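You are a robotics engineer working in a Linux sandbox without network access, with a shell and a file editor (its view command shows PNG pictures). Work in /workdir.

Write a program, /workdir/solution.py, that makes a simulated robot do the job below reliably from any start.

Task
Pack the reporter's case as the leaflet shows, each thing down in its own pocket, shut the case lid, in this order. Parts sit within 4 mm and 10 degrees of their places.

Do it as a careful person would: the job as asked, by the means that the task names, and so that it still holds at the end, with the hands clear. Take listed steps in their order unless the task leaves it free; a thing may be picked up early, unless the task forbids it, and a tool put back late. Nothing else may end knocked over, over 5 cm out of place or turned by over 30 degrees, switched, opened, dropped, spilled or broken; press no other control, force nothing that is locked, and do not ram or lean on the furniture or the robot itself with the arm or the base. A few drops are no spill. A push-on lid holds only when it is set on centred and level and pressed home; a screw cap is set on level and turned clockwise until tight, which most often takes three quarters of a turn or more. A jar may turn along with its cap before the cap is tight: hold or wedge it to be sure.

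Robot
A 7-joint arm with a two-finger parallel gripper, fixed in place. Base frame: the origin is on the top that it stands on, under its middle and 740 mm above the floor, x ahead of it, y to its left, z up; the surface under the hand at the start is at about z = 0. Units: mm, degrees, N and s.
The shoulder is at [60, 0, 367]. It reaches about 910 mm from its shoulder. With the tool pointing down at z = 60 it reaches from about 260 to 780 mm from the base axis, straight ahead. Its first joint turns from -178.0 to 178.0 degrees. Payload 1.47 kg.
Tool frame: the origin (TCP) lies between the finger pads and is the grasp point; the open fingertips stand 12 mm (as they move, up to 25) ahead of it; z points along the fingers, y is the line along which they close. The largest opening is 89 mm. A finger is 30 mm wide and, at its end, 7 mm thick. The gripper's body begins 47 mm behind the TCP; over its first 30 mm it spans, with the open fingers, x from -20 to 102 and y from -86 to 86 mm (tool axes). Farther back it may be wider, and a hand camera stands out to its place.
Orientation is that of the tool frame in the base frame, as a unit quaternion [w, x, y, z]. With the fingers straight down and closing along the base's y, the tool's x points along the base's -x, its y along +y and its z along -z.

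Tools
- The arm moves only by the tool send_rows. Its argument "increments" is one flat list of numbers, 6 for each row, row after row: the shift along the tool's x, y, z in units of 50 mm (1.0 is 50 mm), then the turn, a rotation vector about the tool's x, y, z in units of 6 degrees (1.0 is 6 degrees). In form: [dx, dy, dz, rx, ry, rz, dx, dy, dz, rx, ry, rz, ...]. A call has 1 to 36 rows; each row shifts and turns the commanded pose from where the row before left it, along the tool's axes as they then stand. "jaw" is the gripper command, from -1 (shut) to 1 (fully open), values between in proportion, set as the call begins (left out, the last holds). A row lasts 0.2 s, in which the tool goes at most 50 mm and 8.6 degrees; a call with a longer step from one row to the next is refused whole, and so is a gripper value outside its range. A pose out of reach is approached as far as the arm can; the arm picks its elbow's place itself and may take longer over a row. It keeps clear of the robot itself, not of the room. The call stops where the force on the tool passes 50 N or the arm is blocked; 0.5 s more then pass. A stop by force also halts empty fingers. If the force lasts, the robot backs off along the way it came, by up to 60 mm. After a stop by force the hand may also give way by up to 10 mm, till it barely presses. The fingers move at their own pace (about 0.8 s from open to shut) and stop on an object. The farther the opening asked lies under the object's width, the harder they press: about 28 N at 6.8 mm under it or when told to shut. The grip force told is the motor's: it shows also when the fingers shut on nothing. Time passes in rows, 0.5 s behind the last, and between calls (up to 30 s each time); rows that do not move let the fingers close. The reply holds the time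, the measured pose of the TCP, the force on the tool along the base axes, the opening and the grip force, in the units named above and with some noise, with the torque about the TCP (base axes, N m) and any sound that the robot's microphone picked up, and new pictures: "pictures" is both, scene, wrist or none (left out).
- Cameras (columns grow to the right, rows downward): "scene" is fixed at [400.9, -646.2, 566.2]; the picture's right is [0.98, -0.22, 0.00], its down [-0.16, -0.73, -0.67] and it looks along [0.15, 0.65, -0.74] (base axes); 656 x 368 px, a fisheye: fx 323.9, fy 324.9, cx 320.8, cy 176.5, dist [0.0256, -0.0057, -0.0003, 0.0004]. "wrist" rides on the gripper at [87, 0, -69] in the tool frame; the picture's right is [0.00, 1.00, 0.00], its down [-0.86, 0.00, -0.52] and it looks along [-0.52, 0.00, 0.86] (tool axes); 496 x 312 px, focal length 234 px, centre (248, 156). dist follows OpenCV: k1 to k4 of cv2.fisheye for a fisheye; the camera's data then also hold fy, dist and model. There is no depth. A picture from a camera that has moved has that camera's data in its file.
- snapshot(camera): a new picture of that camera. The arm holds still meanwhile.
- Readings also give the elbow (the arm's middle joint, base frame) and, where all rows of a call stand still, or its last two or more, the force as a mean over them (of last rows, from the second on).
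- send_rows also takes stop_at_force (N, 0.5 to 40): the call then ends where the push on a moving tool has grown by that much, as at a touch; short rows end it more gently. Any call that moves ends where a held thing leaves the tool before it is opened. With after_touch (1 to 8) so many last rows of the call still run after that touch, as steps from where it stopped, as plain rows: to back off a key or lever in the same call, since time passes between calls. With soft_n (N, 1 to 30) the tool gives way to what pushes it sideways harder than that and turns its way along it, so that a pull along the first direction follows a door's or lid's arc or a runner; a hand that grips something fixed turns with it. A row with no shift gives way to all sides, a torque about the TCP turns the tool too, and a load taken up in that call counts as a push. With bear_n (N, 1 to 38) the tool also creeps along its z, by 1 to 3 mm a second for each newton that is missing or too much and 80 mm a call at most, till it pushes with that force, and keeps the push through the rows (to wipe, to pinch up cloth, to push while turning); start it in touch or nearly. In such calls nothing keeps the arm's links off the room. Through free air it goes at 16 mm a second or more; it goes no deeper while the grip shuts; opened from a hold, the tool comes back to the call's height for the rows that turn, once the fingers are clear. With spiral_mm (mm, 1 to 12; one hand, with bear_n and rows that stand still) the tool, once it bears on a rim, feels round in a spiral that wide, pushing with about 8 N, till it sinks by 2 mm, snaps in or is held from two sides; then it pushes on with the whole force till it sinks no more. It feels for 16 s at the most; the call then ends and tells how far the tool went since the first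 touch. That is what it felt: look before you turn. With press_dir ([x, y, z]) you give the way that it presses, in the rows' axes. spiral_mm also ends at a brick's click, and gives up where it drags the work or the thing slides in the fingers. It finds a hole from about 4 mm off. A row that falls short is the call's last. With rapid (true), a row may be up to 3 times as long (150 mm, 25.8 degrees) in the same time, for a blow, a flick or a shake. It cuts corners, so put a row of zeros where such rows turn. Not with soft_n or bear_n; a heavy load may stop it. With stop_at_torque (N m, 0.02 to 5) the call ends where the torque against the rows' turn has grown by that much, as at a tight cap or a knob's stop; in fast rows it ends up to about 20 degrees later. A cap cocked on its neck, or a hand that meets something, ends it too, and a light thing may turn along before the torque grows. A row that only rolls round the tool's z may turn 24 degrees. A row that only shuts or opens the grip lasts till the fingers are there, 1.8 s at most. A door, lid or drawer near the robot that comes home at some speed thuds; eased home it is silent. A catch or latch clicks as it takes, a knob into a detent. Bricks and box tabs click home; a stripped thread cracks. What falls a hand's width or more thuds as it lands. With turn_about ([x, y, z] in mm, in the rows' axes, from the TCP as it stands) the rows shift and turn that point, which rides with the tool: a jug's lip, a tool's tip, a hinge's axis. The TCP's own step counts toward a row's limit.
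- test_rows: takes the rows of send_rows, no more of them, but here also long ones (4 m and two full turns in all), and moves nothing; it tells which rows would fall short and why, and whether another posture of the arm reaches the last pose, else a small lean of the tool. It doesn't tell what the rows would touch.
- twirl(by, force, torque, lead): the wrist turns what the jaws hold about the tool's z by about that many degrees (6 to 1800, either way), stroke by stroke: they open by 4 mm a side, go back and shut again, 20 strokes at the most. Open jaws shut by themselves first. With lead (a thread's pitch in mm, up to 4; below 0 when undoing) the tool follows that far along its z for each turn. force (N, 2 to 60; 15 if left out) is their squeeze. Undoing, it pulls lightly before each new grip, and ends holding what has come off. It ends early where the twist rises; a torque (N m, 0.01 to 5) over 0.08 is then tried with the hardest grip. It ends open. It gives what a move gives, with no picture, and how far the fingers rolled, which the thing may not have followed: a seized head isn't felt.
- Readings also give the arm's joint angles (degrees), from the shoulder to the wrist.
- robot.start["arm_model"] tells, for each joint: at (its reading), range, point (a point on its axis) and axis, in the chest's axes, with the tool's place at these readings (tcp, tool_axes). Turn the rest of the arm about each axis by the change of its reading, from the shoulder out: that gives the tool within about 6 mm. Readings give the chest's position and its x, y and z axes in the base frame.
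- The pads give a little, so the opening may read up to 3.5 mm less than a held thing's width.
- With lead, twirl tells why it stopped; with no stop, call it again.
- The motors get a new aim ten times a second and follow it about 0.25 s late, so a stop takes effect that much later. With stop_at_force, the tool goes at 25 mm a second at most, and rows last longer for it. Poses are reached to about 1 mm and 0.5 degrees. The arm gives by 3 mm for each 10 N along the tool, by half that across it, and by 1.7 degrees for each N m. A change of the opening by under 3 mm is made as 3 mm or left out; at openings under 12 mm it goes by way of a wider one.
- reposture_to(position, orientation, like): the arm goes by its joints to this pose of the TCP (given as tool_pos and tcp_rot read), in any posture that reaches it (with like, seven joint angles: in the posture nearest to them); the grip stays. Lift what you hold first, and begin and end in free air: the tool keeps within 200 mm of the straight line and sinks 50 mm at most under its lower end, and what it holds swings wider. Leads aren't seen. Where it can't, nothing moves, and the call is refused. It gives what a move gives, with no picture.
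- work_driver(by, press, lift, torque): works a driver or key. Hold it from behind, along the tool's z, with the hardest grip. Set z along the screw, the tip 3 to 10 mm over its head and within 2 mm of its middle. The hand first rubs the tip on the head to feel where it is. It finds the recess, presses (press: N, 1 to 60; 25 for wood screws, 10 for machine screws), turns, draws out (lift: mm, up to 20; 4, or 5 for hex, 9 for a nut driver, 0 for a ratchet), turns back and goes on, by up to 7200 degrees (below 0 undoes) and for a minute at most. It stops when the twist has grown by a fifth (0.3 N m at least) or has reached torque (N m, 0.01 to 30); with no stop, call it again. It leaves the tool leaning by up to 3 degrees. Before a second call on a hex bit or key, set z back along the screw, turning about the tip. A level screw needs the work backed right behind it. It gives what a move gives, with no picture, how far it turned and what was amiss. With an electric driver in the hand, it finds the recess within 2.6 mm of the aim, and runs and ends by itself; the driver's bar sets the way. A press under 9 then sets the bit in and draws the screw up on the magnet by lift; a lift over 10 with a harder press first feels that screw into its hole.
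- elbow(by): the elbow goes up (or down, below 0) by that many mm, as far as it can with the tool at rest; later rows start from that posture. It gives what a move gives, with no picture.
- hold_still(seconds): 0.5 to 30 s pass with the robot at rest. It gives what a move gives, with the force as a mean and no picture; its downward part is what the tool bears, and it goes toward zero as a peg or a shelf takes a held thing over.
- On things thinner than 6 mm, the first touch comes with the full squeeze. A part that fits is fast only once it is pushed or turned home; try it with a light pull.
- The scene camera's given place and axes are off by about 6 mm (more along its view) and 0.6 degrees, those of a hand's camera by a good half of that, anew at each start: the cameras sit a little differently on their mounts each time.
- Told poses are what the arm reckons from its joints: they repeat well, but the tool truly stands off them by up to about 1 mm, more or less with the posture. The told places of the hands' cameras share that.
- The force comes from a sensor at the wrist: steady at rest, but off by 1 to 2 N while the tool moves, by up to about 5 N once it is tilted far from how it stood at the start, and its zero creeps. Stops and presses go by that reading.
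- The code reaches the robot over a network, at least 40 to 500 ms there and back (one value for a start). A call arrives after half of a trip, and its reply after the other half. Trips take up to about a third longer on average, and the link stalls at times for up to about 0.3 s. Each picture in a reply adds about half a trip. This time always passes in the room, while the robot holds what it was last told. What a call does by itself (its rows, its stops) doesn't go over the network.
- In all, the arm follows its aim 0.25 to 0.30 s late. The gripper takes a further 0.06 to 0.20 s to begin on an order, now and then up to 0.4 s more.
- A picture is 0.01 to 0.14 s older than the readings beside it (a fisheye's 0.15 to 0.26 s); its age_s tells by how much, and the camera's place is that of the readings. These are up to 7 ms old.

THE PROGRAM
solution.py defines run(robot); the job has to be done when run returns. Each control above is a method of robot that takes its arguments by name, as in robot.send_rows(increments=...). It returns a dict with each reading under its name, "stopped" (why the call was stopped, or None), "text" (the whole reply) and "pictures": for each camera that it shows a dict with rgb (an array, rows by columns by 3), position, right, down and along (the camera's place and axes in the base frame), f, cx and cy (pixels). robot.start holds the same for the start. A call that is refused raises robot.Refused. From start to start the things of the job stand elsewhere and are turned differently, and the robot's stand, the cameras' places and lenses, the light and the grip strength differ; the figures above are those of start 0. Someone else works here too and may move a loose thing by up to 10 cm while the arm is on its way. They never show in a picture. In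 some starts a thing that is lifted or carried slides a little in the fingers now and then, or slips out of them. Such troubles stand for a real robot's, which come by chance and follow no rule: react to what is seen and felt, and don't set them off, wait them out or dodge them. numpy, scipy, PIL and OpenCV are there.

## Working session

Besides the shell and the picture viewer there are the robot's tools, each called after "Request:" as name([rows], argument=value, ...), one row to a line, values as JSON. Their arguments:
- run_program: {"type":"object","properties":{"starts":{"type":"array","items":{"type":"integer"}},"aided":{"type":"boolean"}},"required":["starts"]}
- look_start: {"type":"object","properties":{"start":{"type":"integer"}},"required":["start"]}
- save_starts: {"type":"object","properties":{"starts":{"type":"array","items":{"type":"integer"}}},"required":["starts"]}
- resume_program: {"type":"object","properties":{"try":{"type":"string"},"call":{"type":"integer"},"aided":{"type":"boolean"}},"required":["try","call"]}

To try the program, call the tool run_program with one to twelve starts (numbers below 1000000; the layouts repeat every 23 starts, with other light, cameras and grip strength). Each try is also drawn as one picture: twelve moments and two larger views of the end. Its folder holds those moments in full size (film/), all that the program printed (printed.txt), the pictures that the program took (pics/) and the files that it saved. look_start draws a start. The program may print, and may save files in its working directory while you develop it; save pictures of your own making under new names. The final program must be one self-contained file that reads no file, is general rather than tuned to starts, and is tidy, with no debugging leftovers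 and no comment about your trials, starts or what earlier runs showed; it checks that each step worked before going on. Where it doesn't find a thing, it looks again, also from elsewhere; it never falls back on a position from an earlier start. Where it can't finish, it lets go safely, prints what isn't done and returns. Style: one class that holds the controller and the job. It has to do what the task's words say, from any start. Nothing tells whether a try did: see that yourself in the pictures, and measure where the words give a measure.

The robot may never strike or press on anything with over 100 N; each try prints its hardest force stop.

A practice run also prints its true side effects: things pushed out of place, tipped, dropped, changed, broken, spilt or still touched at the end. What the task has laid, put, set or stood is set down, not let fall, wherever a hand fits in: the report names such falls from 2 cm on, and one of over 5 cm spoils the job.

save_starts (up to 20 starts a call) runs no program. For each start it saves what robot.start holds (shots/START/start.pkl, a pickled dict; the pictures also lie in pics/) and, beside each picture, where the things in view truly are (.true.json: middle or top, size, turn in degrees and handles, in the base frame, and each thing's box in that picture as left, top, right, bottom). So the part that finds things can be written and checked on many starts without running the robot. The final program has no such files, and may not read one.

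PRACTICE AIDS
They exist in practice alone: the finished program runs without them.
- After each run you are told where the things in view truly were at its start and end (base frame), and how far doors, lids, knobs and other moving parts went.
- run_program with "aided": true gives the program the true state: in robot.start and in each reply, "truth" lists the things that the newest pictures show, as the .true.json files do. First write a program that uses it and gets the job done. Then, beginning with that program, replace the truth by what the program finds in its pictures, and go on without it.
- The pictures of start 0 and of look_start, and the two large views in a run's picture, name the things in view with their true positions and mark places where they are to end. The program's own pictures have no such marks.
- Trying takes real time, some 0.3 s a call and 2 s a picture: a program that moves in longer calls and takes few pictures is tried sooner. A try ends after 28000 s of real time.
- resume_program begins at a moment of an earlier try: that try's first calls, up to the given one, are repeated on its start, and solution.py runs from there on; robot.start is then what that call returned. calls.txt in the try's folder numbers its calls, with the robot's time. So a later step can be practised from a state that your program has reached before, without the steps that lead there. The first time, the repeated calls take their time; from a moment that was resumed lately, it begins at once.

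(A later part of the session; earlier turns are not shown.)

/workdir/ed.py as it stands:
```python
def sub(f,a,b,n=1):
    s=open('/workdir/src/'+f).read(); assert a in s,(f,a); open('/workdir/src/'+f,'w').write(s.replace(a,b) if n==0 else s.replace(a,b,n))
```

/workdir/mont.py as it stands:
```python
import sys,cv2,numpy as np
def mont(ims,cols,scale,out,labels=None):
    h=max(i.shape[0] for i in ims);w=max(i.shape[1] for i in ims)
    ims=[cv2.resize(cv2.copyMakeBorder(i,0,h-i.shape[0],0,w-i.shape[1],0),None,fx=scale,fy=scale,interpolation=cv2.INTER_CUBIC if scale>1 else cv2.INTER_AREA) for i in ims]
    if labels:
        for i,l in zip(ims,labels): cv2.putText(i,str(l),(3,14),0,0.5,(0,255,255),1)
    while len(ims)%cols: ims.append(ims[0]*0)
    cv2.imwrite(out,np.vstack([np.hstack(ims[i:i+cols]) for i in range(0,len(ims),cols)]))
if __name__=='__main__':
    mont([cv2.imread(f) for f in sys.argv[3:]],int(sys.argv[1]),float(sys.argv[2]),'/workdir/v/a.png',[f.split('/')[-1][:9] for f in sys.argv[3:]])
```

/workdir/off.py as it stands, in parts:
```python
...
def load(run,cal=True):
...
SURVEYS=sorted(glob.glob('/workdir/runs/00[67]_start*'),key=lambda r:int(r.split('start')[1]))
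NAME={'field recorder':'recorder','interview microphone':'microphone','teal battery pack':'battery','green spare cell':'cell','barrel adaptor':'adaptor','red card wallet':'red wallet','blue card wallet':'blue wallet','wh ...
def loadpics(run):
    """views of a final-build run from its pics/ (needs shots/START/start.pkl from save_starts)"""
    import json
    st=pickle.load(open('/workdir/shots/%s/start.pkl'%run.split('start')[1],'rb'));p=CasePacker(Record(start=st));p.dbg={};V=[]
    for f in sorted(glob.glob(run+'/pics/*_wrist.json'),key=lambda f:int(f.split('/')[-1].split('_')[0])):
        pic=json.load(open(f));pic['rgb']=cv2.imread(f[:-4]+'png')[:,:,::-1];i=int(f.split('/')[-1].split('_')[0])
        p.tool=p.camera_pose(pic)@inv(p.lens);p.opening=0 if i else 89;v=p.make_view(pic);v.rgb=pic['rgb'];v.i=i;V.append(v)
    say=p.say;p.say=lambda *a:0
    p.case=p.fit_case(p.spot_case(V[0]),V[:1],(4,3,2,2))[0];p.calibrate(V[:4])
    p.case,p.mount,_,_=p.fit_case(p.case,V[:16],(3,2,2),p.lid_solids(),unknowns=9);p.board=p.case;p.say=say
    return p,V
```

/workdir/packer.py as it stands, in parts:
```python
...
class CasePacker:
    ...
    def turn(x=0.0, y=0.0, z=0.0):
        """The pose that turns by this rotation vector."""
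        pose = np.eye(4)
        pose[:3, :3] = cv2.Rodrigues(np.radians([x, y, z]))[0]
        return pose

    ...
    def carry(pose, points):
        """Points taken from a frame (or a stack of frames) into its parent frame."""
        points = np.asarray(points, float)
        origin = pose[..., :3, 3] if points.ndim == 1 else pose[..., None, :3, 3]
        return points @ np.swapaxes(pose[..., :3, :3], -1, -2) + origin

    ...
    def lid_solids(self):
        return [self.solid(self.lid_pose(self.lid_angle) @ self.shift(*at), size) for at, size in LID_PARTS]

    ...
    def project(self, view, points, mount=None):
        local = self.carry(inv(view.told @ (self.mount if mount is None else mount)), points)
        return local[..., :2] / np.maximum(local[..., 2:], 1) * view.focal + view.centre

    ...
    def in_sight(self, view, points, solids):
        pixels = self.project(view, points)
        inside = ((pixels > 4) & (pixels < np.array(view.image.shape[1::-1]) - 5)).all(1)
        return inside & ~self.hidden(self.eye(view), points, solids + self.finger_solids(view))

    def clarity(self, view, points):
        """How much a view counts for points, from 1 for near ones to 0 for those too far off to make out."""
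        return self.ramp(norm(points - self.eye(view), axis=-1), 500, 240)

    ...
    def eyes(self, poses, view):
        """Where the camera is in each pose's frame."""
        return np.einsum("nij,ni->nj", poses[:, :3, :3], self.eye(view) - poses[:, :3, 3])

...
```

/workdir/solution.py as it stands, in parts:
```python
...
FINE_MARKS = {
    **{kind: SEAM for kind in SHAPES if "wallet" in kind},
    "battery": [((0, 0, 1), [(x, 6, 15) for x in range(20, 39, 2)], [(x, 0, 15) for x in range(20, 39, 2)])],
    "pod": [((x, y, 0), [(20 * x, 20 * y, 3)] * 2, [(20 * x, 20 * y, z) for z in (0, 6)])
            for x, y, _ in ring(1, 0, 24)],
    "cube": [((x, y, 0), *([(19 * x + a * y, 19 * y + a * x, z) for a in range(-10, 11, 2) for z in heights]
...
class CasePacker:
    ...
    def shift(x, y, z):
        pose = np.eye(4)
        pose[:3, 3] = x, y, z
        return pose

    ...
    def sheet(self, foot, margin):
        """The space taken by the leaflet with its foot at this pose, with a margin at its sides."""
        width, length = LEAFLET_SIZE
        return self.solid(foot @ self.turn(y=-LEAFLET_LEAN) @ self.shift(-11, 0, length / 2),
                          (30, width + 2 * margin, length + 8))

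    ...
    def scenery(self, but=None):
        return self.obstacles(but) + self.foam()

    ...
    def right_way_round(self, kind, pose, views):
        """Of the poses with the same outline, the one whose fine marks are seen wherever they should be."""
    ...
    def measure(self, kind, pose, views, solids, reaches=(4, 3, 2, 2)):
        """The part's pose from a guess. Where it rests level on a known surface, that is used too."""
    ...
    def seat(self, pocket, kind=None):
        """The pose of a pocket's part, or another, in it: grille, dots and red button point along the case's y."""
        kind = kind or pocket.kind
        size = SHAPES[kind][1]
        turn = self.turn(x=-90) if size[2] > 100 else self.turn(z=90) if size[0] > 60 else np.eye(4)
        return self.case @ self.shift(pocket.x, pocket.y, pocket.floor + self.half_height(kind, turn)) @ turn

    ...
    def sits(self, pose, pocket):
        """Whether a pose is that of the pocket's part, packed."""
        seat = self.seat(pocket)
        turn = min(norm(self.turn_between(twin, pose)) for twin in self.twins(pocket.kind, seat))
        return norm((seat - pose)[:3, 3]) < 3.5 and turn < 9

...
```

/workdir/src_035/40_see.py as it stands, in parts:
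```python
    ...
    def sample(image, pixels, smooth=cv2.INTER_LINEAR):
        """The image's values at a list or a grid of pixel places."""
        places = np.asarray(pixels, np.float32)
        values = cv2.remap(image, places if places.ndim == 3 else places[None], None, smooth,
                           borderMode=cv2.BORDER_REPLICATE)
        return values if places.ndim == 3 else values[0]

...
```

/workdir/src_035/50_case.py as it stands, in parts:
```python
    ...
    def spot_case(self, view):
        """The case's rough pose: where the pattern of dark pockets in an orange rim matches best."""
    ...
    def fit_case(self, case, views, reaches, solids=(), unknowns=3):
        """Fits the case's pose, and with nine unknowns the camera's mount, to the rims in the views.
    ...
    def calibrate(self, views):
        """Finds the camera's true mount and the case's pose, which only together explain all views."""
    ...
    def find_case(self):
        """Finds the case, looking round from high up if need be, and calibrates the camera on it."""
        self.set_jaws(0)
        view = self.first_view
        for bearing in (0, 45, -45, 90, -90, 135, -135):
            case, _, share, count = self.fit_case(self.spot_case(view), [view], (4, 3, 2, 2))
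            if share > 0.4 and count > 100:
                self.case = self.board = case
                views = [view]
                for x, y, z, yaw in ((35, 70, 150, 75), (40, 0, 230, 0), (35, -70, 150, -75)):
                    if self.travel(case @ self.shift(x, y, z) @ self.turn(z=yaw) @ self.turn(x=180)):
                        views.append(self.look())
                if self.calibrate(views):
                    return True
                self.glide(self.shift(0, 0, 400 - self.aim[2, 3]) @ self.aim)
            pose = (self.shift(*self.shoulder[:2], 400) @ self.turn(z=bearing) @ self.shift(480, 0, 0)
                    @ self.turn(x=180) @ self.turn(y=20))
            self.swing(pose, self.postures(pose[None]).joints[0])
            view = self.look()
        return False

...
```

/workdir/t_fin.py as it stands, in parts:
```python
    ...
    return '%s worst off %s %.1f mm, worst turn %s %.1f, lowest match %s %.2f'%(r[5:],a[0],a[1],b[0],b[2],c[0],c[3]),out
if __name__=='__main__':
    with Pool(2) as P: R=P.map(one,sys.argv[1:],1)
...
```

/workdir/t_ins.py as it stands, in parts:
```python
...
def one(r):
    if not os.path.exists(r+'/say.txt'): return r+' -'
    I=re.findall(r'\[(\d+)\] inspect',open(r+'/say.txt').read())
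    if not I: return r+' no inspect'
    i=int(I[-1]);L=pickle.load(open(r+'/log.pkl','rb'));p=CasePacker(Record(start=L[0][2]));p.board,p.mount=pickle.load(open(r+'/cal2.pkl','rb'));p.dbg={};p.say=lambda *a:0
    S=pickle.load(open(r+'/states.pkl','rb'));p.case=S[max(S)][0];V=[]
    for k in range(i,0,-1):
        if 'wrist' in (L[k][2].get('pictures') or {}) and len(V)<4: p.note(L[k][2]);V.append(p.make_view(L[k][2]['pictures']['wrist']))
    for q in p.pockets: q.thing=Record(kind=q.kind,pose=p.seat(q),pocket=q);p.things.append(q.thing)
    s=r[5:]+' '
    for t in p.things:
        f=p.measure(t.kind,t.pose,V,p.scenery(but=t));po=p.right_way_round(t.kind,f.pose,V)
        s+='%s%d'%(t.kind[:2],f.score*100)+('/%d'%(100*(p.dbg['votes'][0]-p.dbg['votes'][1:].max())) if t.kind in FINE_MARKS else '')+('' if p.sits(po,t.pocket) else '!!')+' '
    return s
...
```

View /workdir/v/a.png

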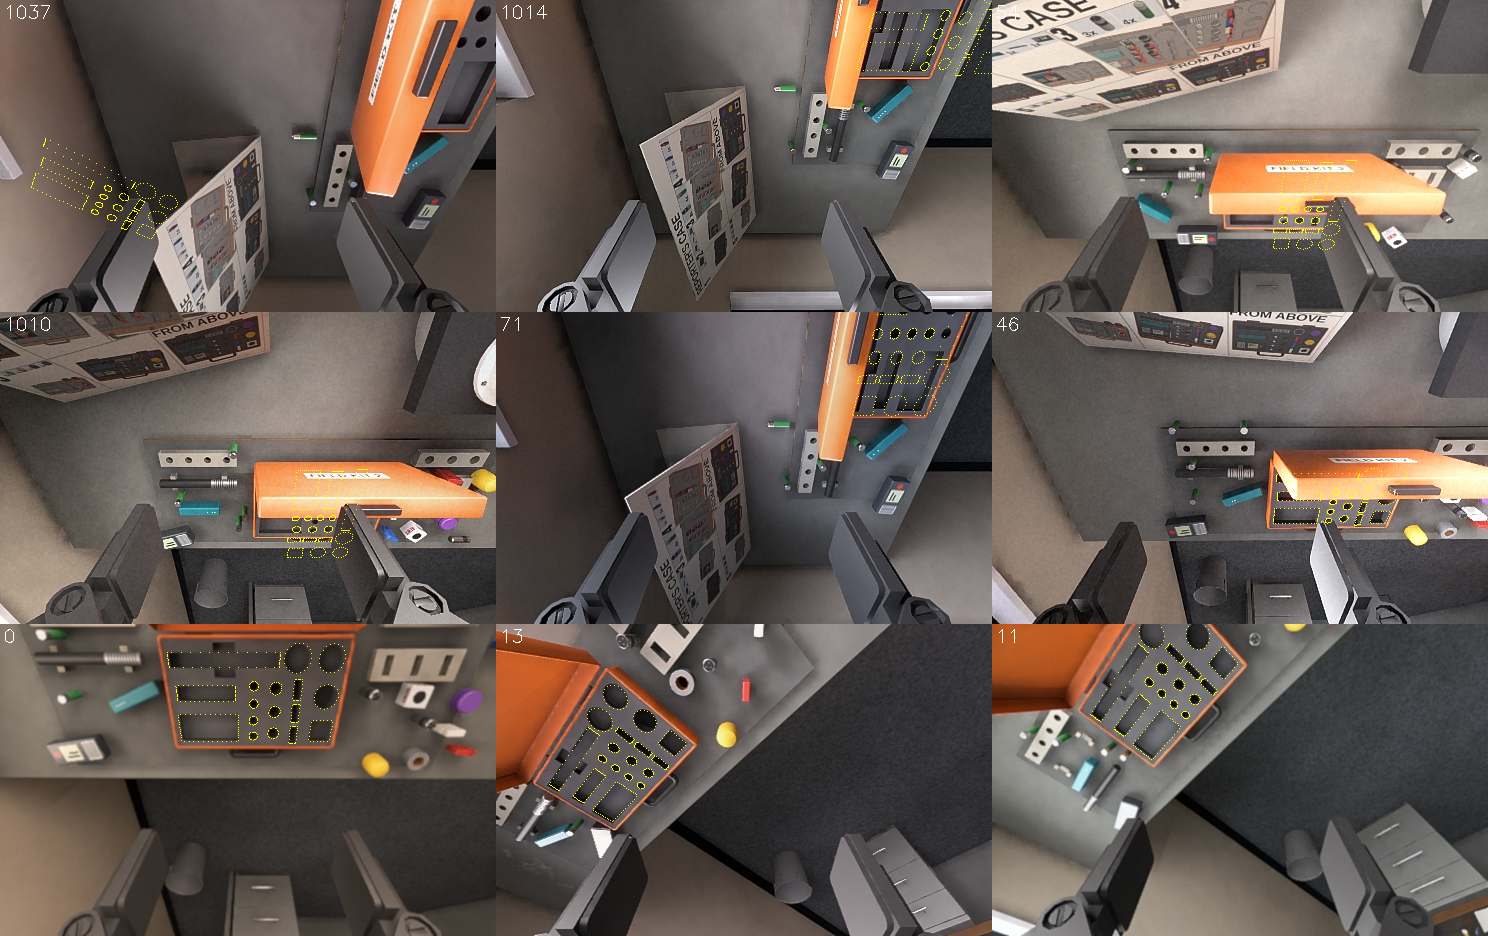

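```bash
cd /workdir && python - <<'EOF'
from ed import sub
sub('50_case.py','''        view = self.first_view
        for bearing in (0, 45, -45, 90, -90, 135, -135):''','''        view, outward = self.first_view, self.tool[:3, 3] - self.shoulder
        for bearing in np.add(np.degrees(np.arctan2(outward[1], outward[0])), (0, 25, -25, 50, -50, 75, -75, 0)):''')
sub('50_case.py','if share > 0.4 and count > 100:','if share > 0.55 and count > 150:')
s=open('off.py').read()
s=s.replace("""    p.case=p.fit_case(p.spot_case(V[0]),V[:1],(4,3,2,2))[0];p.calibrate(V[:4])
    p.case,p.mount,_,_=p.fit_case(p.case,V[:16]""","""    for k in range(5):
        p.case,_,sh,_=p.fit_case(p.spot_case(V[k]),[V[k]],(4,3,2,2))
        if sh>.45: break
    p.calibrate(V[k:k+4])
    p.case,p.mount,_,_=p.fit_case(p.case,V[k:16]""")
open('off.py','w').write(s)
EOF
cat > t_x.py <<'EOF'
from off import *
from multiprocessing import Pool
cv2.setNumThreads(1)
def one(r):
    p,V=loadpics(r);p.say=lambda *a:0;p.leaflet=p.sheet(p.board@p.shift(-900,-900,0),5)
    z=[(v.told@inv(p.lens))[2,3] for v in V]
    K=[i for i in range(20,len(V)-3) if all(abs(a-240)<2.5 for a in z[i:i+4])]
    if not K: return r+' no inspect'
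    k=K[0];W=V[k:k+4]
    for pk in p.pockets:
        t=Record(kind=pk.kind,pose=p.seat(pk),level=True,pocket=pk,views=[]);pk.thing=t;p.things.append(t)
    s='%s +%d '%(r[5:].replace('_start',':'),len(V)-k-4);low=[]
    for t in p.things:
        f=p.measure(t.kind,t.pose,W,p.scenery(but=t));po=p.right_way_round(t.kind,f.pose,W)
        if t.kind in FINE_MARKS: vo=p.dbg['votes'];s+='%s %.2f '%(t.kind[:3],vo[0]-vo[1:].max())
        low.append((round(float(f.score),2),t.kind))
        if not p.sits(po,t.pocket): s+='NOTSIT(%s) '%t.kind
    return s+str(min(low))
if __name__=='__main__':
    with Pool(2) as P: print('\n'.join(P.map(one,sorted(glob.glob('runs/03[25]_start*')),1)))
EOF
OMP_NUM_THREADS=1 python t_x.py
```

```text
runs/032_start46 no inspect
runs/032_start47 no inspect
runs/032_start48 no inspect
runs/032_start49 no inspect
runs/032_start50 no inspect
runs/032_start51 no inspect
runs/032_start52 no inspect
runs/032_start53 no inspect
runs/032_start54 no inspect
runs/032_start55 no inspect
runs/032_start56 no inspect
runs/032_start57 no inspect
runs/035_start58 no inspect
runs/035_start59 no inspect
runs/035_start60 no inspect
runs/035_start61 no inspect
runs/035_start62 no inspect
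runs/035_start63 no inspect
runs/035_start64 no inspect
runs/035_start65 no inspect
runs/035_start66 no inspect
runs/035_start67 no inspect
runs/035_start68 no inspect
runs/035_start71 no inspect
```

```bash
cd /workdir && grep -n "def survey" -A36 src/40_see.py; sed -i 's/z=\[(v.told@inv(p.lens))\[2,3\] for v in V\]/z=[v.told[2,3] for v in V]/; s/abs(a-240)<2.5/abs(a-240)<4/' t_x.py; OMP_NUM_THREADS=1 python t_x.py
```

```text
76:    def survey(self, area, count, height, level=25.0, whole=False):
77-        """Pictures that best add to one another, of an area of the board frame: each of a piece, or of the whole."""
78-        x, y = np.meshgrid(np.linspace(*area[:2], 8), np.linspace(*area[2:], 8))
79-        points = self.carry(self.board, np.c_[x.ravel(), y.ravel(), np.full(x.size, level)])
80-        poses, joints = self.viewpoints(area, height)
81-        cameras, first = poses @ self.lens, self.first_view
82-        local = self.carry(inv(cameras), points)
83-        across, down = np.moveaxis(local[..., :2] / np.maximum(local[..., 2:], 1) * first.focal / first.centre, -1, 0)
84-        seen = (np.abs(across) < 0.93) & (np.abs(down) < 0.9) & ((down < 0.15) | (np.abs(across) > 0.35 * down + 0.08))
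85-        for eye in np.unique(cameras[:, :3, 3].round(), axis=0):
86-            seen[norm(cameras[:, :3, 3] - eye, axis=1) < 2] &= ~self.hidden(eye, points, self.lid_solids(), 10)
87-        rays = points - cameras[:, None, :3, 3]
88-        squares = (rays ** 2).sum(2)[..., None, None]
89-        gains = (np.eye(3) - rays[..., None] * rays[..., None, :] / squares) * (height ** 2 / squares) ** 2
90-        gains *= (seen * seen.mean(1, keepdims=True) ** (8 * whole))[..., None, None]
91-        known, views, shunned = 0.15 * np.eye(3), [], np.zeros(len(poses))
92-        for _ in range(2 * count if len(poses) else 0):
93-            doubt = np.log(np.trace(inv(known + gains), axis1=2, axis2=3).mean(1))
94-            best = np.argmin(doubt + shunned + np.abs(joints - self.joints).max(1) / 1500)
95-            if self.travel(poses[best]):
96-                views.append(self.look())
97-                known = known + gains[best]
98-            shunned += np.abs(joints - joints[best])[:, :4].max(1) < 8
99-            if len(views) == count:
100-                break
101-        return views
102-
103-    def find_edges(self, view, pixels, normals, reach, sense):
104-        """Along each normal: how far off the clearest near edge lies, and its strength.
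105-
106-        The sense is 1 for an edge from dark to light, -1 for the other way and 0 for any edge.
107-        """
108-        steps = np.arange(-reach - 1, reach + 1.1, 0.5)
109-        places, along = pixels[:, None] + normals[:, None] * steps[:, None], normals[:, None, ::-1] * (1, -1)
110-        profile = sum(self.sample(view.image, places + side * along, cv2.INTER_CUBIC) for side in (-1, 0, 1)) / 3
111-        change = profile[:, 2:] - profile[:, :-2]
112-        sense = np.reshape(sense, (-1, 1))
032:46 +0 bat 0.47 whi 0.33 blu 0.26 red 0.18 cub 1.00 pod 0.97 (0.43, 'cell')
032:47 +0 bat 0.58 whi 0.31 blu 0.22 red 0.26 cub 1.29 pod 0.32 (0.34, 'cell')
032:48 +8 bat 0.70 whi 0.34 blu 0.09 red 0.14 cub 1.38 pod 0.54 (0.05, 'cell')
032:49 +0 bat 0.61 whi 0.33 blu 0.13 red 0.14 cub 1.22 pod 0.54 (0.44, 'cell')
032:50 +0 bat 0.38 whi 0.41 blu 0.25 red 0.26 cub 1.11 pod 0.37 (0.4, 'cell')
032:51 +0 bat 0.72 whi 0.21 blu 0.26 red 0.18 cub 1.21 pod 0.58 (0.39, 'cell')
032:52 +0 bat 0.51 whi 0.43 blu 0.25 red 0.23 cub 1.20 pod 0.62 (0.44, 'microphone')
032:53 +0 bat 0.58 whi 0.46 blu 0.25 red 0.21 cub 1.24 pod 0.62 (0.49, 'cell')
032:54 +0 bat 0.56 whi 0.18 blu 0.17 red 0.21 cub 1.18 pod 0.86 (0.44, 'cell')
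032:55 +0 bat 0.52 whi 0.42 blu 0.41 red 0.22 cub 1.08 pod 0.24 (0.54, 'cell')
032:56 +0 bat 0.42 whi 0.40 blu 0.33 red 0.21 cub 1.35 pod 0.21 (0.46, 'cell')
032:57 +0 bat 0.46 whi 0.39 blu 0.29 red 0.17 cub 1.11 pod 0.30 (0.38, 'cell')
035:58 +0 bat 0.67 whi 0.12 blu 0.01 red 0.19 cub 1.35 pod 0.72 (0.37, 'cell')
035:59 +0 bat 0.70 whi 0.51 blu 0.27 red 0.21 cub 1.34 pod 0.49 (0.45, 'cell')
035:60 +9 bat 0.44 whi 0.36 blu 0.45 red 0.10 cub 1.11 pod 0.41 (0.44, 'cell')
035:61 +0 bat 0.53 whi 0.44 blu 0.39 red 0.10 cub 1.22 pod 0.41 (0.43, 'cell')
035:62 +0 bat 0.53 whi 0.30 blu 0.34 red 0.22 cub 1.07 pod 0.62 (0.39, 'cell')
035:63 +0 bat 0.67 whi 0.50 blu 0.23 red 0.37 cub 1.23 pod 0.48 (0.46, 'cell')
035:64 +0 bat 0.76 whi 0.34 blu 0.25 red 0.46 cub 1.35 pod 0.61 (0.52, 'cell')
035:65 +0 bat 0.55 whi 0.43 blu 0.27 red 0.14 cub 1.16 pod 0.29 (0.36, 'cell')
035:66 +0 bat 0.49 whi 0.26 blu 0.26 red 0.13 cub 1.22 pod 0.53 (0.36, 'cell')
035:67 +0 bat 0.70 whi 0.46 blu 0.34 red 0.20 cub 1.16 pod 0.66 (0.49, 'cell')
035:68 +0 bat 0.58 whi 0.39 blu 0.39 red 0.30 cub 0.92 pod 0.32 (0.44, 'cell')
035:71 +0 bat 0.88 whi 0.24 blu 0.02 red 0.28 cub 1.35 pod 0.98 (0.42, 'cell')
```

```bash
cd /workdir && cp t_x.py t_vote.py && cat > t_x.py <<'EOF'
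from off import *
import json
from multiprocessing import Pool
cv2.setNumThreads(1)
def one(r):
    p,V=loadpics(r);p.say=lambda *a:0;p.leaflet=p.sheet(p.board@p.shift(-900,-900,0),5);n=int(r.split('start')[1])
    W=[v for v in V[:26] if abs(v.told[2,3]-250)<4][:12]
    T={t['name']:t for f in ('scene','wrist') for t in (lambda j:j if isinstance(j,list) else j.get('things',j.get('truth')))(json.load(open('shots/%d/pics/000_%s.true.json'%(n,f))))}
    s='%d (%d) '%(n,len(W))
    for nm,t in T.items():
        k=NAME.get(nm)
        if k in FINE_MARKS and t['centre'][2]>15:
            f=max((p.measure(k,p.shift(*t['centre'])@p.turn(z=a),W,p.scenery()) for a in (range(0,180,15) if k!='pod' else [0])),key=lambda f:f.score)
            p.right_way_round(k,f.pose,W);vo=np.sort(p.dbg['votes'])[::-1] if k=='battery' else p.dbg['votes']
            s+='%s %.2f%s '%(k[:3],vo[0]-vo[1:].max(),'?' if f.score<.35 else '')
    if n==60:
        s+='\n   close:'
        for pk in p.pockets:
            if pk.kind in FINE_MARKS:
                f=p.measure(pk.kind,p.seat(pk),V[-4:],p.scenery());p.right_way_round(pk.kind,f.pose,V[-4:]);vo=p.dbg['votes'];s+=' %s %.2f'%(pk.kind[:3],vo[0]-vo[1:].max())
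    return s
if __name__=='__main__':
    with Pool(2) as P: print('\n'.join(P.map(one,sorted(glob.glob('runs/03[25]_start*')),1)))
EOF
OMP_NUM_THREADS=1 timeout 570 python t_x.py
```

```text
46 (12) bat 0.49 red 0.13 blu 0.08 whi 0.29 pod 0.48 
47 (12) bat 0.56 red 0.58 blu 0.09 whi 0.26 pod 0.57 
48 (12) bat 0.57 red 0.16 blu 0.19 whi 0.18 pod 0.42 
49 (12) bat 0.32 red 0.05 blu 0.17 whi 0.35 pod 0.21 
50 (12) bat 0.26 red 0.16 blu 0.25 whi 0.21 pod 0.77 cub 1.44 
51 (12) bat 0.93 red 0.19 blu 0.19 whi 0.19 pod 0.38 cub 1.68 
52 (12) bat 0.41 red 0.36 blu 0.07 pod 0.65 
53 (12) bat 0.39 red 0.37 blu 0.15 whi 0.40 pod 0.46 
54 (12) bat 0.55 red 0.23 blu 0.12 whi 0.32 pod 0.63 
55 (12) bat 0.32 red 0.33 whi 0.30 pod 0.58 cub 0.65? 
56 (12) bat 0.46 red 0.66 blu -0.03 whi 0.25 pod 0.12 cub 1.36 
57 (12) bat 0.25 red 0.17 blu -0.13 whi 0.31 pod 0.42 
58 (12) bat 0.65 red 0.02 blu 0.20 whi 0.24 pod 0.19 cub 1.54 
59 (12) bat 0.50 red 0.32 blu 0.18 whi 0.48 pod 0.73 cub 1.77 
60 (12) bat 0.42 red 0.41 blu 0.30 whi 0.35 pod 0.65 cub 1.94 
   close: bat 0.32 whi 0.63 blu 0.44 red 0.34 cub 2.01 pod -0.18
61 (12) bat 0.81 red 0.45 blu 0.20 whi 0.32 pod 0.65 cub 1.42 
62 (12) bat 0.41 red 0.12 blu 0.24 pod 0.65 
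63 (12) bat 0.89 red 0.59 blu 0.17 whi 0.44 pod 0.85 cub 1.26 
64 (12) bat 0.59 blu 0.41 whi 0.52 pod 0.23 
65 (12) bat 0.77 red 0.21 blu 0.23 whi 0.25 pod 0.47 
66 (12) bat 0.79 blu 0.22 whi 0.31 pod 0.51 
67 (12) bat 0.41 red 0.26 blu 0.36 whi 0.33 pod 0.57 
68 (12) bat 0.76 red 0.20 blu 0.25 whi 0.17 pod 0.49 
71 (12) bat 0.67 red 0.17 blu 0.20 whi 0.20 pod 1.03 
```

```bash
cd /workdir && cp t_x.py t_vote0.py && cat > t_x.py <<'EOF'
from off import *
import json
C=[]
for r,k in (('runs/032_start57','blue wallet'),('runs/032_start56','blue wallet'),('runs/035_start58','red wallet'),('runs/032_start49','red wallet')):
    p,V=loadpics(r);p.say=lambda *a:0;p.leaflet=p.sheet(p.board@p.shift(-900,-900,0),5);n=int(r.split('start')[1])
    W=[v for v in V[:26] if abs(v.told[2,3]-250)<4][:12]
    T={NAME.get(t['name']):t for f in ('scene','wrist') for t in (lambda j:j if isinstance(j,list) else j.get('things',j.get('truth')))(json.load(open('shots/%d/pics/000_%s.true.json'%(n,f))))}
    t=T[k];f=max((p.measure(k,p.shift(*t['centre'])@p.turn(z=a),W,p.scenery()) for a in range(0,180,15)),key=lambda f:f.score)
    print(n,t['centre'],f.pose[:3,3].round(1),f.score);row=[]
    for v in W:
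        if p.in_sight(v,f.pose[None,:3,3],p.lid_solids())[0]:
            p.right_way_round(k,f.pose,[v]);vo=p.dbg['votes']-(.06,-.06);u=p.project(v,f.pose[None,:3,3])[0]
            im=cv2.resize(cv2.getRectSubPix(v.rgb[:,:,::-1].copy(),(60,60),tuple(map(float,u))),None,fx=4,fy=4,interpolation=cv2.INTER_CUBIC)
            cv2.putText(im,'%d %.2f %.2f'%(n,*vo),(3,18),0,.6,(0,255,255),1);row.append((-p.clarity(v,f.pose[:3,3]),im))
    row=[i for _,i in sorted(row,key=lambda q:q[0])][:6];C+=row+[0*row[0]]*(6-len(row))
mont(C,6,1,'v/a.png')
EOF
OMP_NUM_THREADS=1 timeout 570 python t_x.py; grep -n "def hidden" -A16 src/*.py | cut -d- -f3-; grep -n "def clarity" -A5 src/*.py| cut -d- -f3-; grep -n "def pixel_index" -A6 src/*.py| cut -d- -f3-; grep -n "def scenery" -A5 src/*.py| cut -d- -f3-;  grep -n "def foam(" -A10 src/*.py| cut -d- -f3-
```

```text
57 [175.0, 246.0, 31.0] [175.4 244.8  31. ] 0.8159109418467169
56 [340.0, 144.0, 31.0] [340.2 143.4  31. ] 0.7829742993200091
58 [6.0, 303.0, 31.0] [  6.1 302.8  31. ] 0.8287319408856584
49 [343.0, -51.0, 31.0] [343.  -51.3  31. ] 0.8157793197305815
src/10_geom.py:57:    def hidden(self, eye, points, solids, margin=1.0):
        """Which points have a solid between them and the eye."""
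        covered = np.zeros(len(points), bool)
        for solid in solids:
            start = self.carry(solid.inward, eye)
            way = self.carry(solid.inward, points) - start + 1e-9
            half = solid.half + margin
            ends = np.array([(-half - start) / way, (half - start) / way])
            enter, leave = ends.min(0).max(1), ends.max(0).min(1)
            if solid.round:
                square = (way[:, :2] ** 2).sum(1)
                nearest = -way[:, :2] @ start[:2] / square
                chord = np.sqrt(np.maximum(nearest ** 2 - (start[:2] @ start[:2] - half[0] ** 2) / square, 0))
                enter, leave = np.maximum(enter, nearest - chord), np.minimum(leave, nearest + chord)
            covered |= (enter < leave) & (leave > 0) & (enter < 1 - (2 + 3 * margin) / norm(way, axis=1))
        return covered

src/40_see.py:51:    def clarity(self, view, points):
        """How much a view counts for points, from 1 for near ones to 0 for those too far off to make out."""
        return self.ramp(norm(points - self.eye(view), axis=-1), 500, 240)

    def viewpoints(self, area, height):
        """Free tool poses, with their joint angles, that look at an area of the board frame from this height."""
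src/60_parts.py:110:    def pixel_index(self, view, points):
        pixels = np.clip(np.rint(self.project(view, points)), 0, np.array(view.image.shape[1::-1]) - 1)
        return pixels[..., 1].astype(int), pixels[..., 0].astype(int)

    def fronted(self, kind, poses, view):
        """The poses, those of a round part turned about its axis till x points to the camera."""
        if SHAPES[kind][0] == "box":
src/10_geom.py:130:    def scenery(self, but=None):
        return self.obstacles(but) + self.foam()

src/10_geom.py:86:    def foam(self, pocket=None):
        """The case as fingertips meet it: beside the microphone's pocket it has a notch for them."""
        if pocket is None or pocket.kind != "microphone":
            return [self.case_solid()]
        return [self.solid(self.case @ self.shift(pocket.x + x, pocket.y + y, 0), size) for x, y, size in NOTCH]

    def foam_distance(self, points):
        """How far each point lies outside the case, whose empty pockets are hollow."""
        gaps = [self.distance(self.case_solid(), points)]
        for pocket in self.pockets:
            shape, size = SHAPES[pocket.kind]
```

View /workdir/v/a.png

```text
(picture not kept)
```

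```bash
cd /workdir && grep -n "def make_view" -A14 src/40_see.py | cut -d- -f2-; grep -n "def sample" -A6 src/40_see.py | cut -d- -f2-; cat > t_seam.py <<'EOF'
from off import *
import json
from multiprocessing import Pool
cv2.setNumThreads(1)
Z=np.arange(-20,20.1,.5)
def prof(p,k,pose,W):
    out=[]
    for v in W:
        if not p.in_sight(v,pose[None,:3,3],p.lid_solids())[0]: continue
        eye=p.eyes(pose[None],v)[0];P=[];S=[]
        for face,d,l in FINE_MARKS[k]:
            pts=np.c_[np.tile(d[0][:2],(len(Z),1)),Z]
            P.append(p.sample(v.image,p.project(v,p.carry(pose,pts))[None])[0]);S.append(eye@face/norm(eye))
        out.append((np.array(P),np.array(S),p.clarity(v,pose[:3,3])))
    return out
def one(r):
    p,V=loadpics(r);p.say=lambda *a:0;p.leaflet=p.sheet(p.board@p.shift(-900,-900,0),5);n=int(r.split('start')[1]);R=[]
    W=[v for v in V[:26] if abs(v.told[2,3]-250)<4][:12]
    T={t['name']:t for f in ('scene','wrist') for t in (lambda j:j if isinstance(j,list) else j.get('things',j.get('truth')))(json.load(open('shots/%d/pics/000_%s.true.json'%(n,f))))}
    for nm,t in T.items():
        k=NAME.get(nm,'')
        if 'wallet' in k or k=='pod':
            lying=t['centre'][2]<15
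            f=max((p.measure(k,p.shift(*t['centre'])@p.turn(z=a)@p.turn(x=90*lying),W,p.scenery()) for a in (range(0,180,15) if k!='pod' else [0])),key=lambda f:f.score)
            R.append((n,'lying' if lying else 'first',k,prof(p,k,f.pose,W)))
    z=[v.told[2,3] for v in V];k=[i for i in range(20,len(V)-3) if all(abs(a-240)<4 for a in z[i:i+4])][0]
    for pk in p.pockets:
        t=Record(kind=pk.kind,pose=p.seat(pk),level=True,pocket=pk,views=[]);pk.thing=t;p.things.append(t)
    for W in [V[k:k+4]]+[V[-4:]]*(n==60):
        for t in p.things:
            if 'wallet' in t.kind or t.kind=='pod': R.append((n,'packed',t.kind,prof(p,t.kind,p.measure(t.kind,t.pose,W,p.scenery(but=t)).pose,W)))
    return R
if __name__=='__main__':
    with Pool(2) as P: R=sum(P.map(one,sorted(glob.glob('runs/03[25]_start*')),1),[])
    pickle.dump(R,open('v/seam.pkl','wb'));print(len(R))
EOF
OMP_NUM_THREADS=1 timeout 570 python t_seam.py
cat > t_y.py <<'EOF'
import pickle,numpy as np
R=pickle.load(open('v/seam.pkl','rb'));Z=np.arange(-20,20.1,.5)
ix=lambda z:int(round((z+20)*2))
CH={'mean':lambda P:np.log(P.mean(-1)),'max':lambda P:np.log(P.max(-1)),'chroma':lambda P:np.log(np.ptp(P,axis=-1)+.03)}
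ST={'mean':lambda a,b:(a+b)/2,'min':np.minimum,'min0':lambda a,b:np.clip(np.minimum(a,b),0,.3),'ridge':lambda a,b:np.clip(np.maximum(np.minimum(a,b),np.minimum(-a,-b)),0,.3)}
def ev(k,views,ch,st,dz=0):
    z0=(3 if k=='pod' else 11)+dz;v=np.zeros(2)
    for P,S,c in views:
        L=CH[ch](P);w=np.clip((S-.3)/.5,0,1)
        for i,z in enumerate((z0,-z0)): v[i]+=c*(ST[st](L[:,ix(z+3)]-L[:,ix(z)],L[:,ix(z-3)]-L[:,ix(z)])*w).sum()/(w.sum()+.5)
    return v[0]-v[1]
if __name__=='__main__':
  for ch,st in [('mean','mean'),('mean','min0'),('mean','ridge'),('max','min0'),('max','ridge'),('chroma','min0')]:
    s='%-6s %-5s'%(ch,st)
    for where in('first','packed','lying'):
        s+=' |'+where
        for kk in ('blue','red','white','pod'):
            e=np.array([ev(k,v,ch,st) for n,w,k,v in R if w==where and kk in k])
            if where=='lying': e=abs(e)
            if len(e): s+=' %s %.2f/%.2f'%(kk[0],e.min(),np.median(e))
    print(s)
  for dz in (-1,-.5,0,.5,1): print(dz,[round(float(np.median([ev(k,v,'max','min0',dz) for n,w,k,v in R if w!='lying' and kk in k])),2) for kk in('wallet','pod')])
EOF
python t_y.py
```

```text
9:    def make_view(self, picture):
        """A hand-camera picture, scaled so that its usual grey is 1 in each colour, with its camera."""
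        image = cv2.GaussianBlur(picture["rgb"].astype(np.float32), (0, 0), 0.7) + 4
        pixels = image[::4, ::4].reshape(-1, 3)
        tint = pixels / pixels.mean(1, keepdims=True)
        spread = np.ptp(tint, axis=1)
        grey = spread <= max(0.35, np.percentile(spread, 20))
        image /= np.median(tint[grey], axis=0) * np.median(pixels[grey])
        grain = np.median(np.abs(np.diff(image[::4], axis=1)))
        return Record(image=image, told=self.tool @ self.lens, tool=self.tool.copy(), opening=self.opening,
                      focal=picture["f"], centre=np.array([picture["cx"] - 0.5, picture["cy"] - 0.5]),
                      faint=0.02 + 2 * grain, edges={}, tones={})

    def look(self):
        return self.make_view(self.pause(pictures="wrist")["pictures"]["wrist"])
33:    def sample(image, pixels, smooth=cv2.INTER_LINEAR):
        """The image's values at a list or a grid of pixel places."""
        places = np.asarray(pixels, np.float32)
        values = cv2.remap(image, places if places.ndim == 3 else places[None], None, smooth,
                           borderMode=cv2.BORDER_REPLICATE)
        return values if places.ndim == 3 else values[0]

196
mean   mean  |first b -0.26/0.07 r -0.10/0.09 w 0.04/0.15 p -0.04/0.39 |packed b -0.09/0.13 r -0.01/0.08 w -0.01/0.26 p -0.34/0.40 |lying b 0.36/0.36 r 0.15/0.23 w 0.15/0.17
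mean   min0  |first b -0.03/0.03 r -0.05/0.04 w 0.00/0.09 p 0.00/0.24 |packed b -0.04/0.02 r -0.05/0.01 w -0.03/0.05 p 0.03/0.18 |lying b 0.30/0.30 r 0.12/0.20 w 0.14/0.16
mean   ridge |first b 0.01/0.05 r -0.05/0.05 w 0.00/0.09 p -0.00/0.21 |packed b -0.08/-0.00 r -0.07/-0.01 w -0.07/0.02 p 0.03/0.18 |lying b 0.29/0.29 r 0.12/0.20 w 0.14/0.16
max    min0  |first b -0.05/0.03 r -0.07/0.03 w 0.00/0.09 p 0.00/0.20 |packed b -0.05/0.02 r -0.07/0.01 w -0.02/0.05 p 0.02/0.16 |lying b 0.29/0.29 r 0.11/0.19 w 0.15/0.17
max    ridge |first b -0.02/0.04 r -0.07/0.03 w 0.00/0.09 p -0.00/0.15 |packed b -0.09/-0.02 r -0.07/-0.01 w -0.07/0.02 p 0.02/0.15 |lying b 0.29/0.29 r 0.11/0.19 w 0.15/0.17
chroma min0  |first b -0.12/0.02 r -0.02/0.03 w -0.04/0.02 p 0.00/0.11 |packed b -0.12/-0.01 r -0.10/-0.02 w -0.09/-0.02 p -0.07/0.03 |lying b 0.29/0.29 r 0.08/0.16 w 0.27/0.29
-1 [0.05, 0.15]
-0.5 [0.05, 0.17]
0 [0.03, 0.17]
0.5 [0.01, 0.13]
1 [-0.0, 0.04]
```

```bash
cd /workdir && cat > t_z.py <<'EOF'
from t_y import *
for dz in(-1,-.5):
    s='dz %.1f'%dz
    for where in('first','packed','lying'):
        s+=' |'+where
        for kk in ('blue','red','white','pod'):
            e=np.array([ev(k,v,'mean','min0',dz) for n,w,k,v in R if w==where and kk in k])
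            if where=='lying': e=abs(e)
            if len(e): s+=' %s %.2f/%.2f'%(kk[0],e.min(),np.median(e))
    print(s,[round(ev(k,v,'mean','min0',dz),2) for n,w,k,v in R if n==60][-4:])
EOF
python t_z.py; grep -n "FINE_MARKS\|SEAM" src/*.py | cut -c1-150
```

```text
dz -1.0 |first b -0.02/0.05 r -0.08/0.06 w 0.04/0.08 p 0.00/0.15 |packed b -0.06/0.03 r -0.03/0.05 w -0.02/0.09 p -0.03/0.18 |lying b 0.20/0.20 r 0.10/0.21 w 0.12/0.13 [np.float64(0.21), np.float64(0.03), np.float64(0.08), np.float64(0.34)]
dz -0.5 |first b -0.03/0.05 r -0.06/0.06 w 0.03/0.10 p 0.00/0.19 |packed b -0.06/0.04 r -0.05/0.03 w -0.02/0.11 p 0.02/0.19 |lying b 0.29/0.29 r 0.13/0.25 w 0.17/0.19 [np.float64(0.23), np.float64(0.08), np.float64(0.08), np.float64(0.32)]
src/00_head.py:121:SEAM = [(face, [(x, y, z) for z in (11, 11)], [(x, y, z) for z in (8, 14)])
src/00_head.py:124:FINE_MARKS = {
src/00_head.py:125:    **{kind: SEAM for kind in SHAPES if "wallet" in kind},
src/60_parts.py:265:        if kind not in FINE_MARKS:
src/60_parts.py:271:                marks = list(self.contrasts(FINE_MARKS[kind] + CONTRASTS.get(kind, []), poses, view))
src/80_job.py:292:        elif thing.kind in FINE_MARKS:
```

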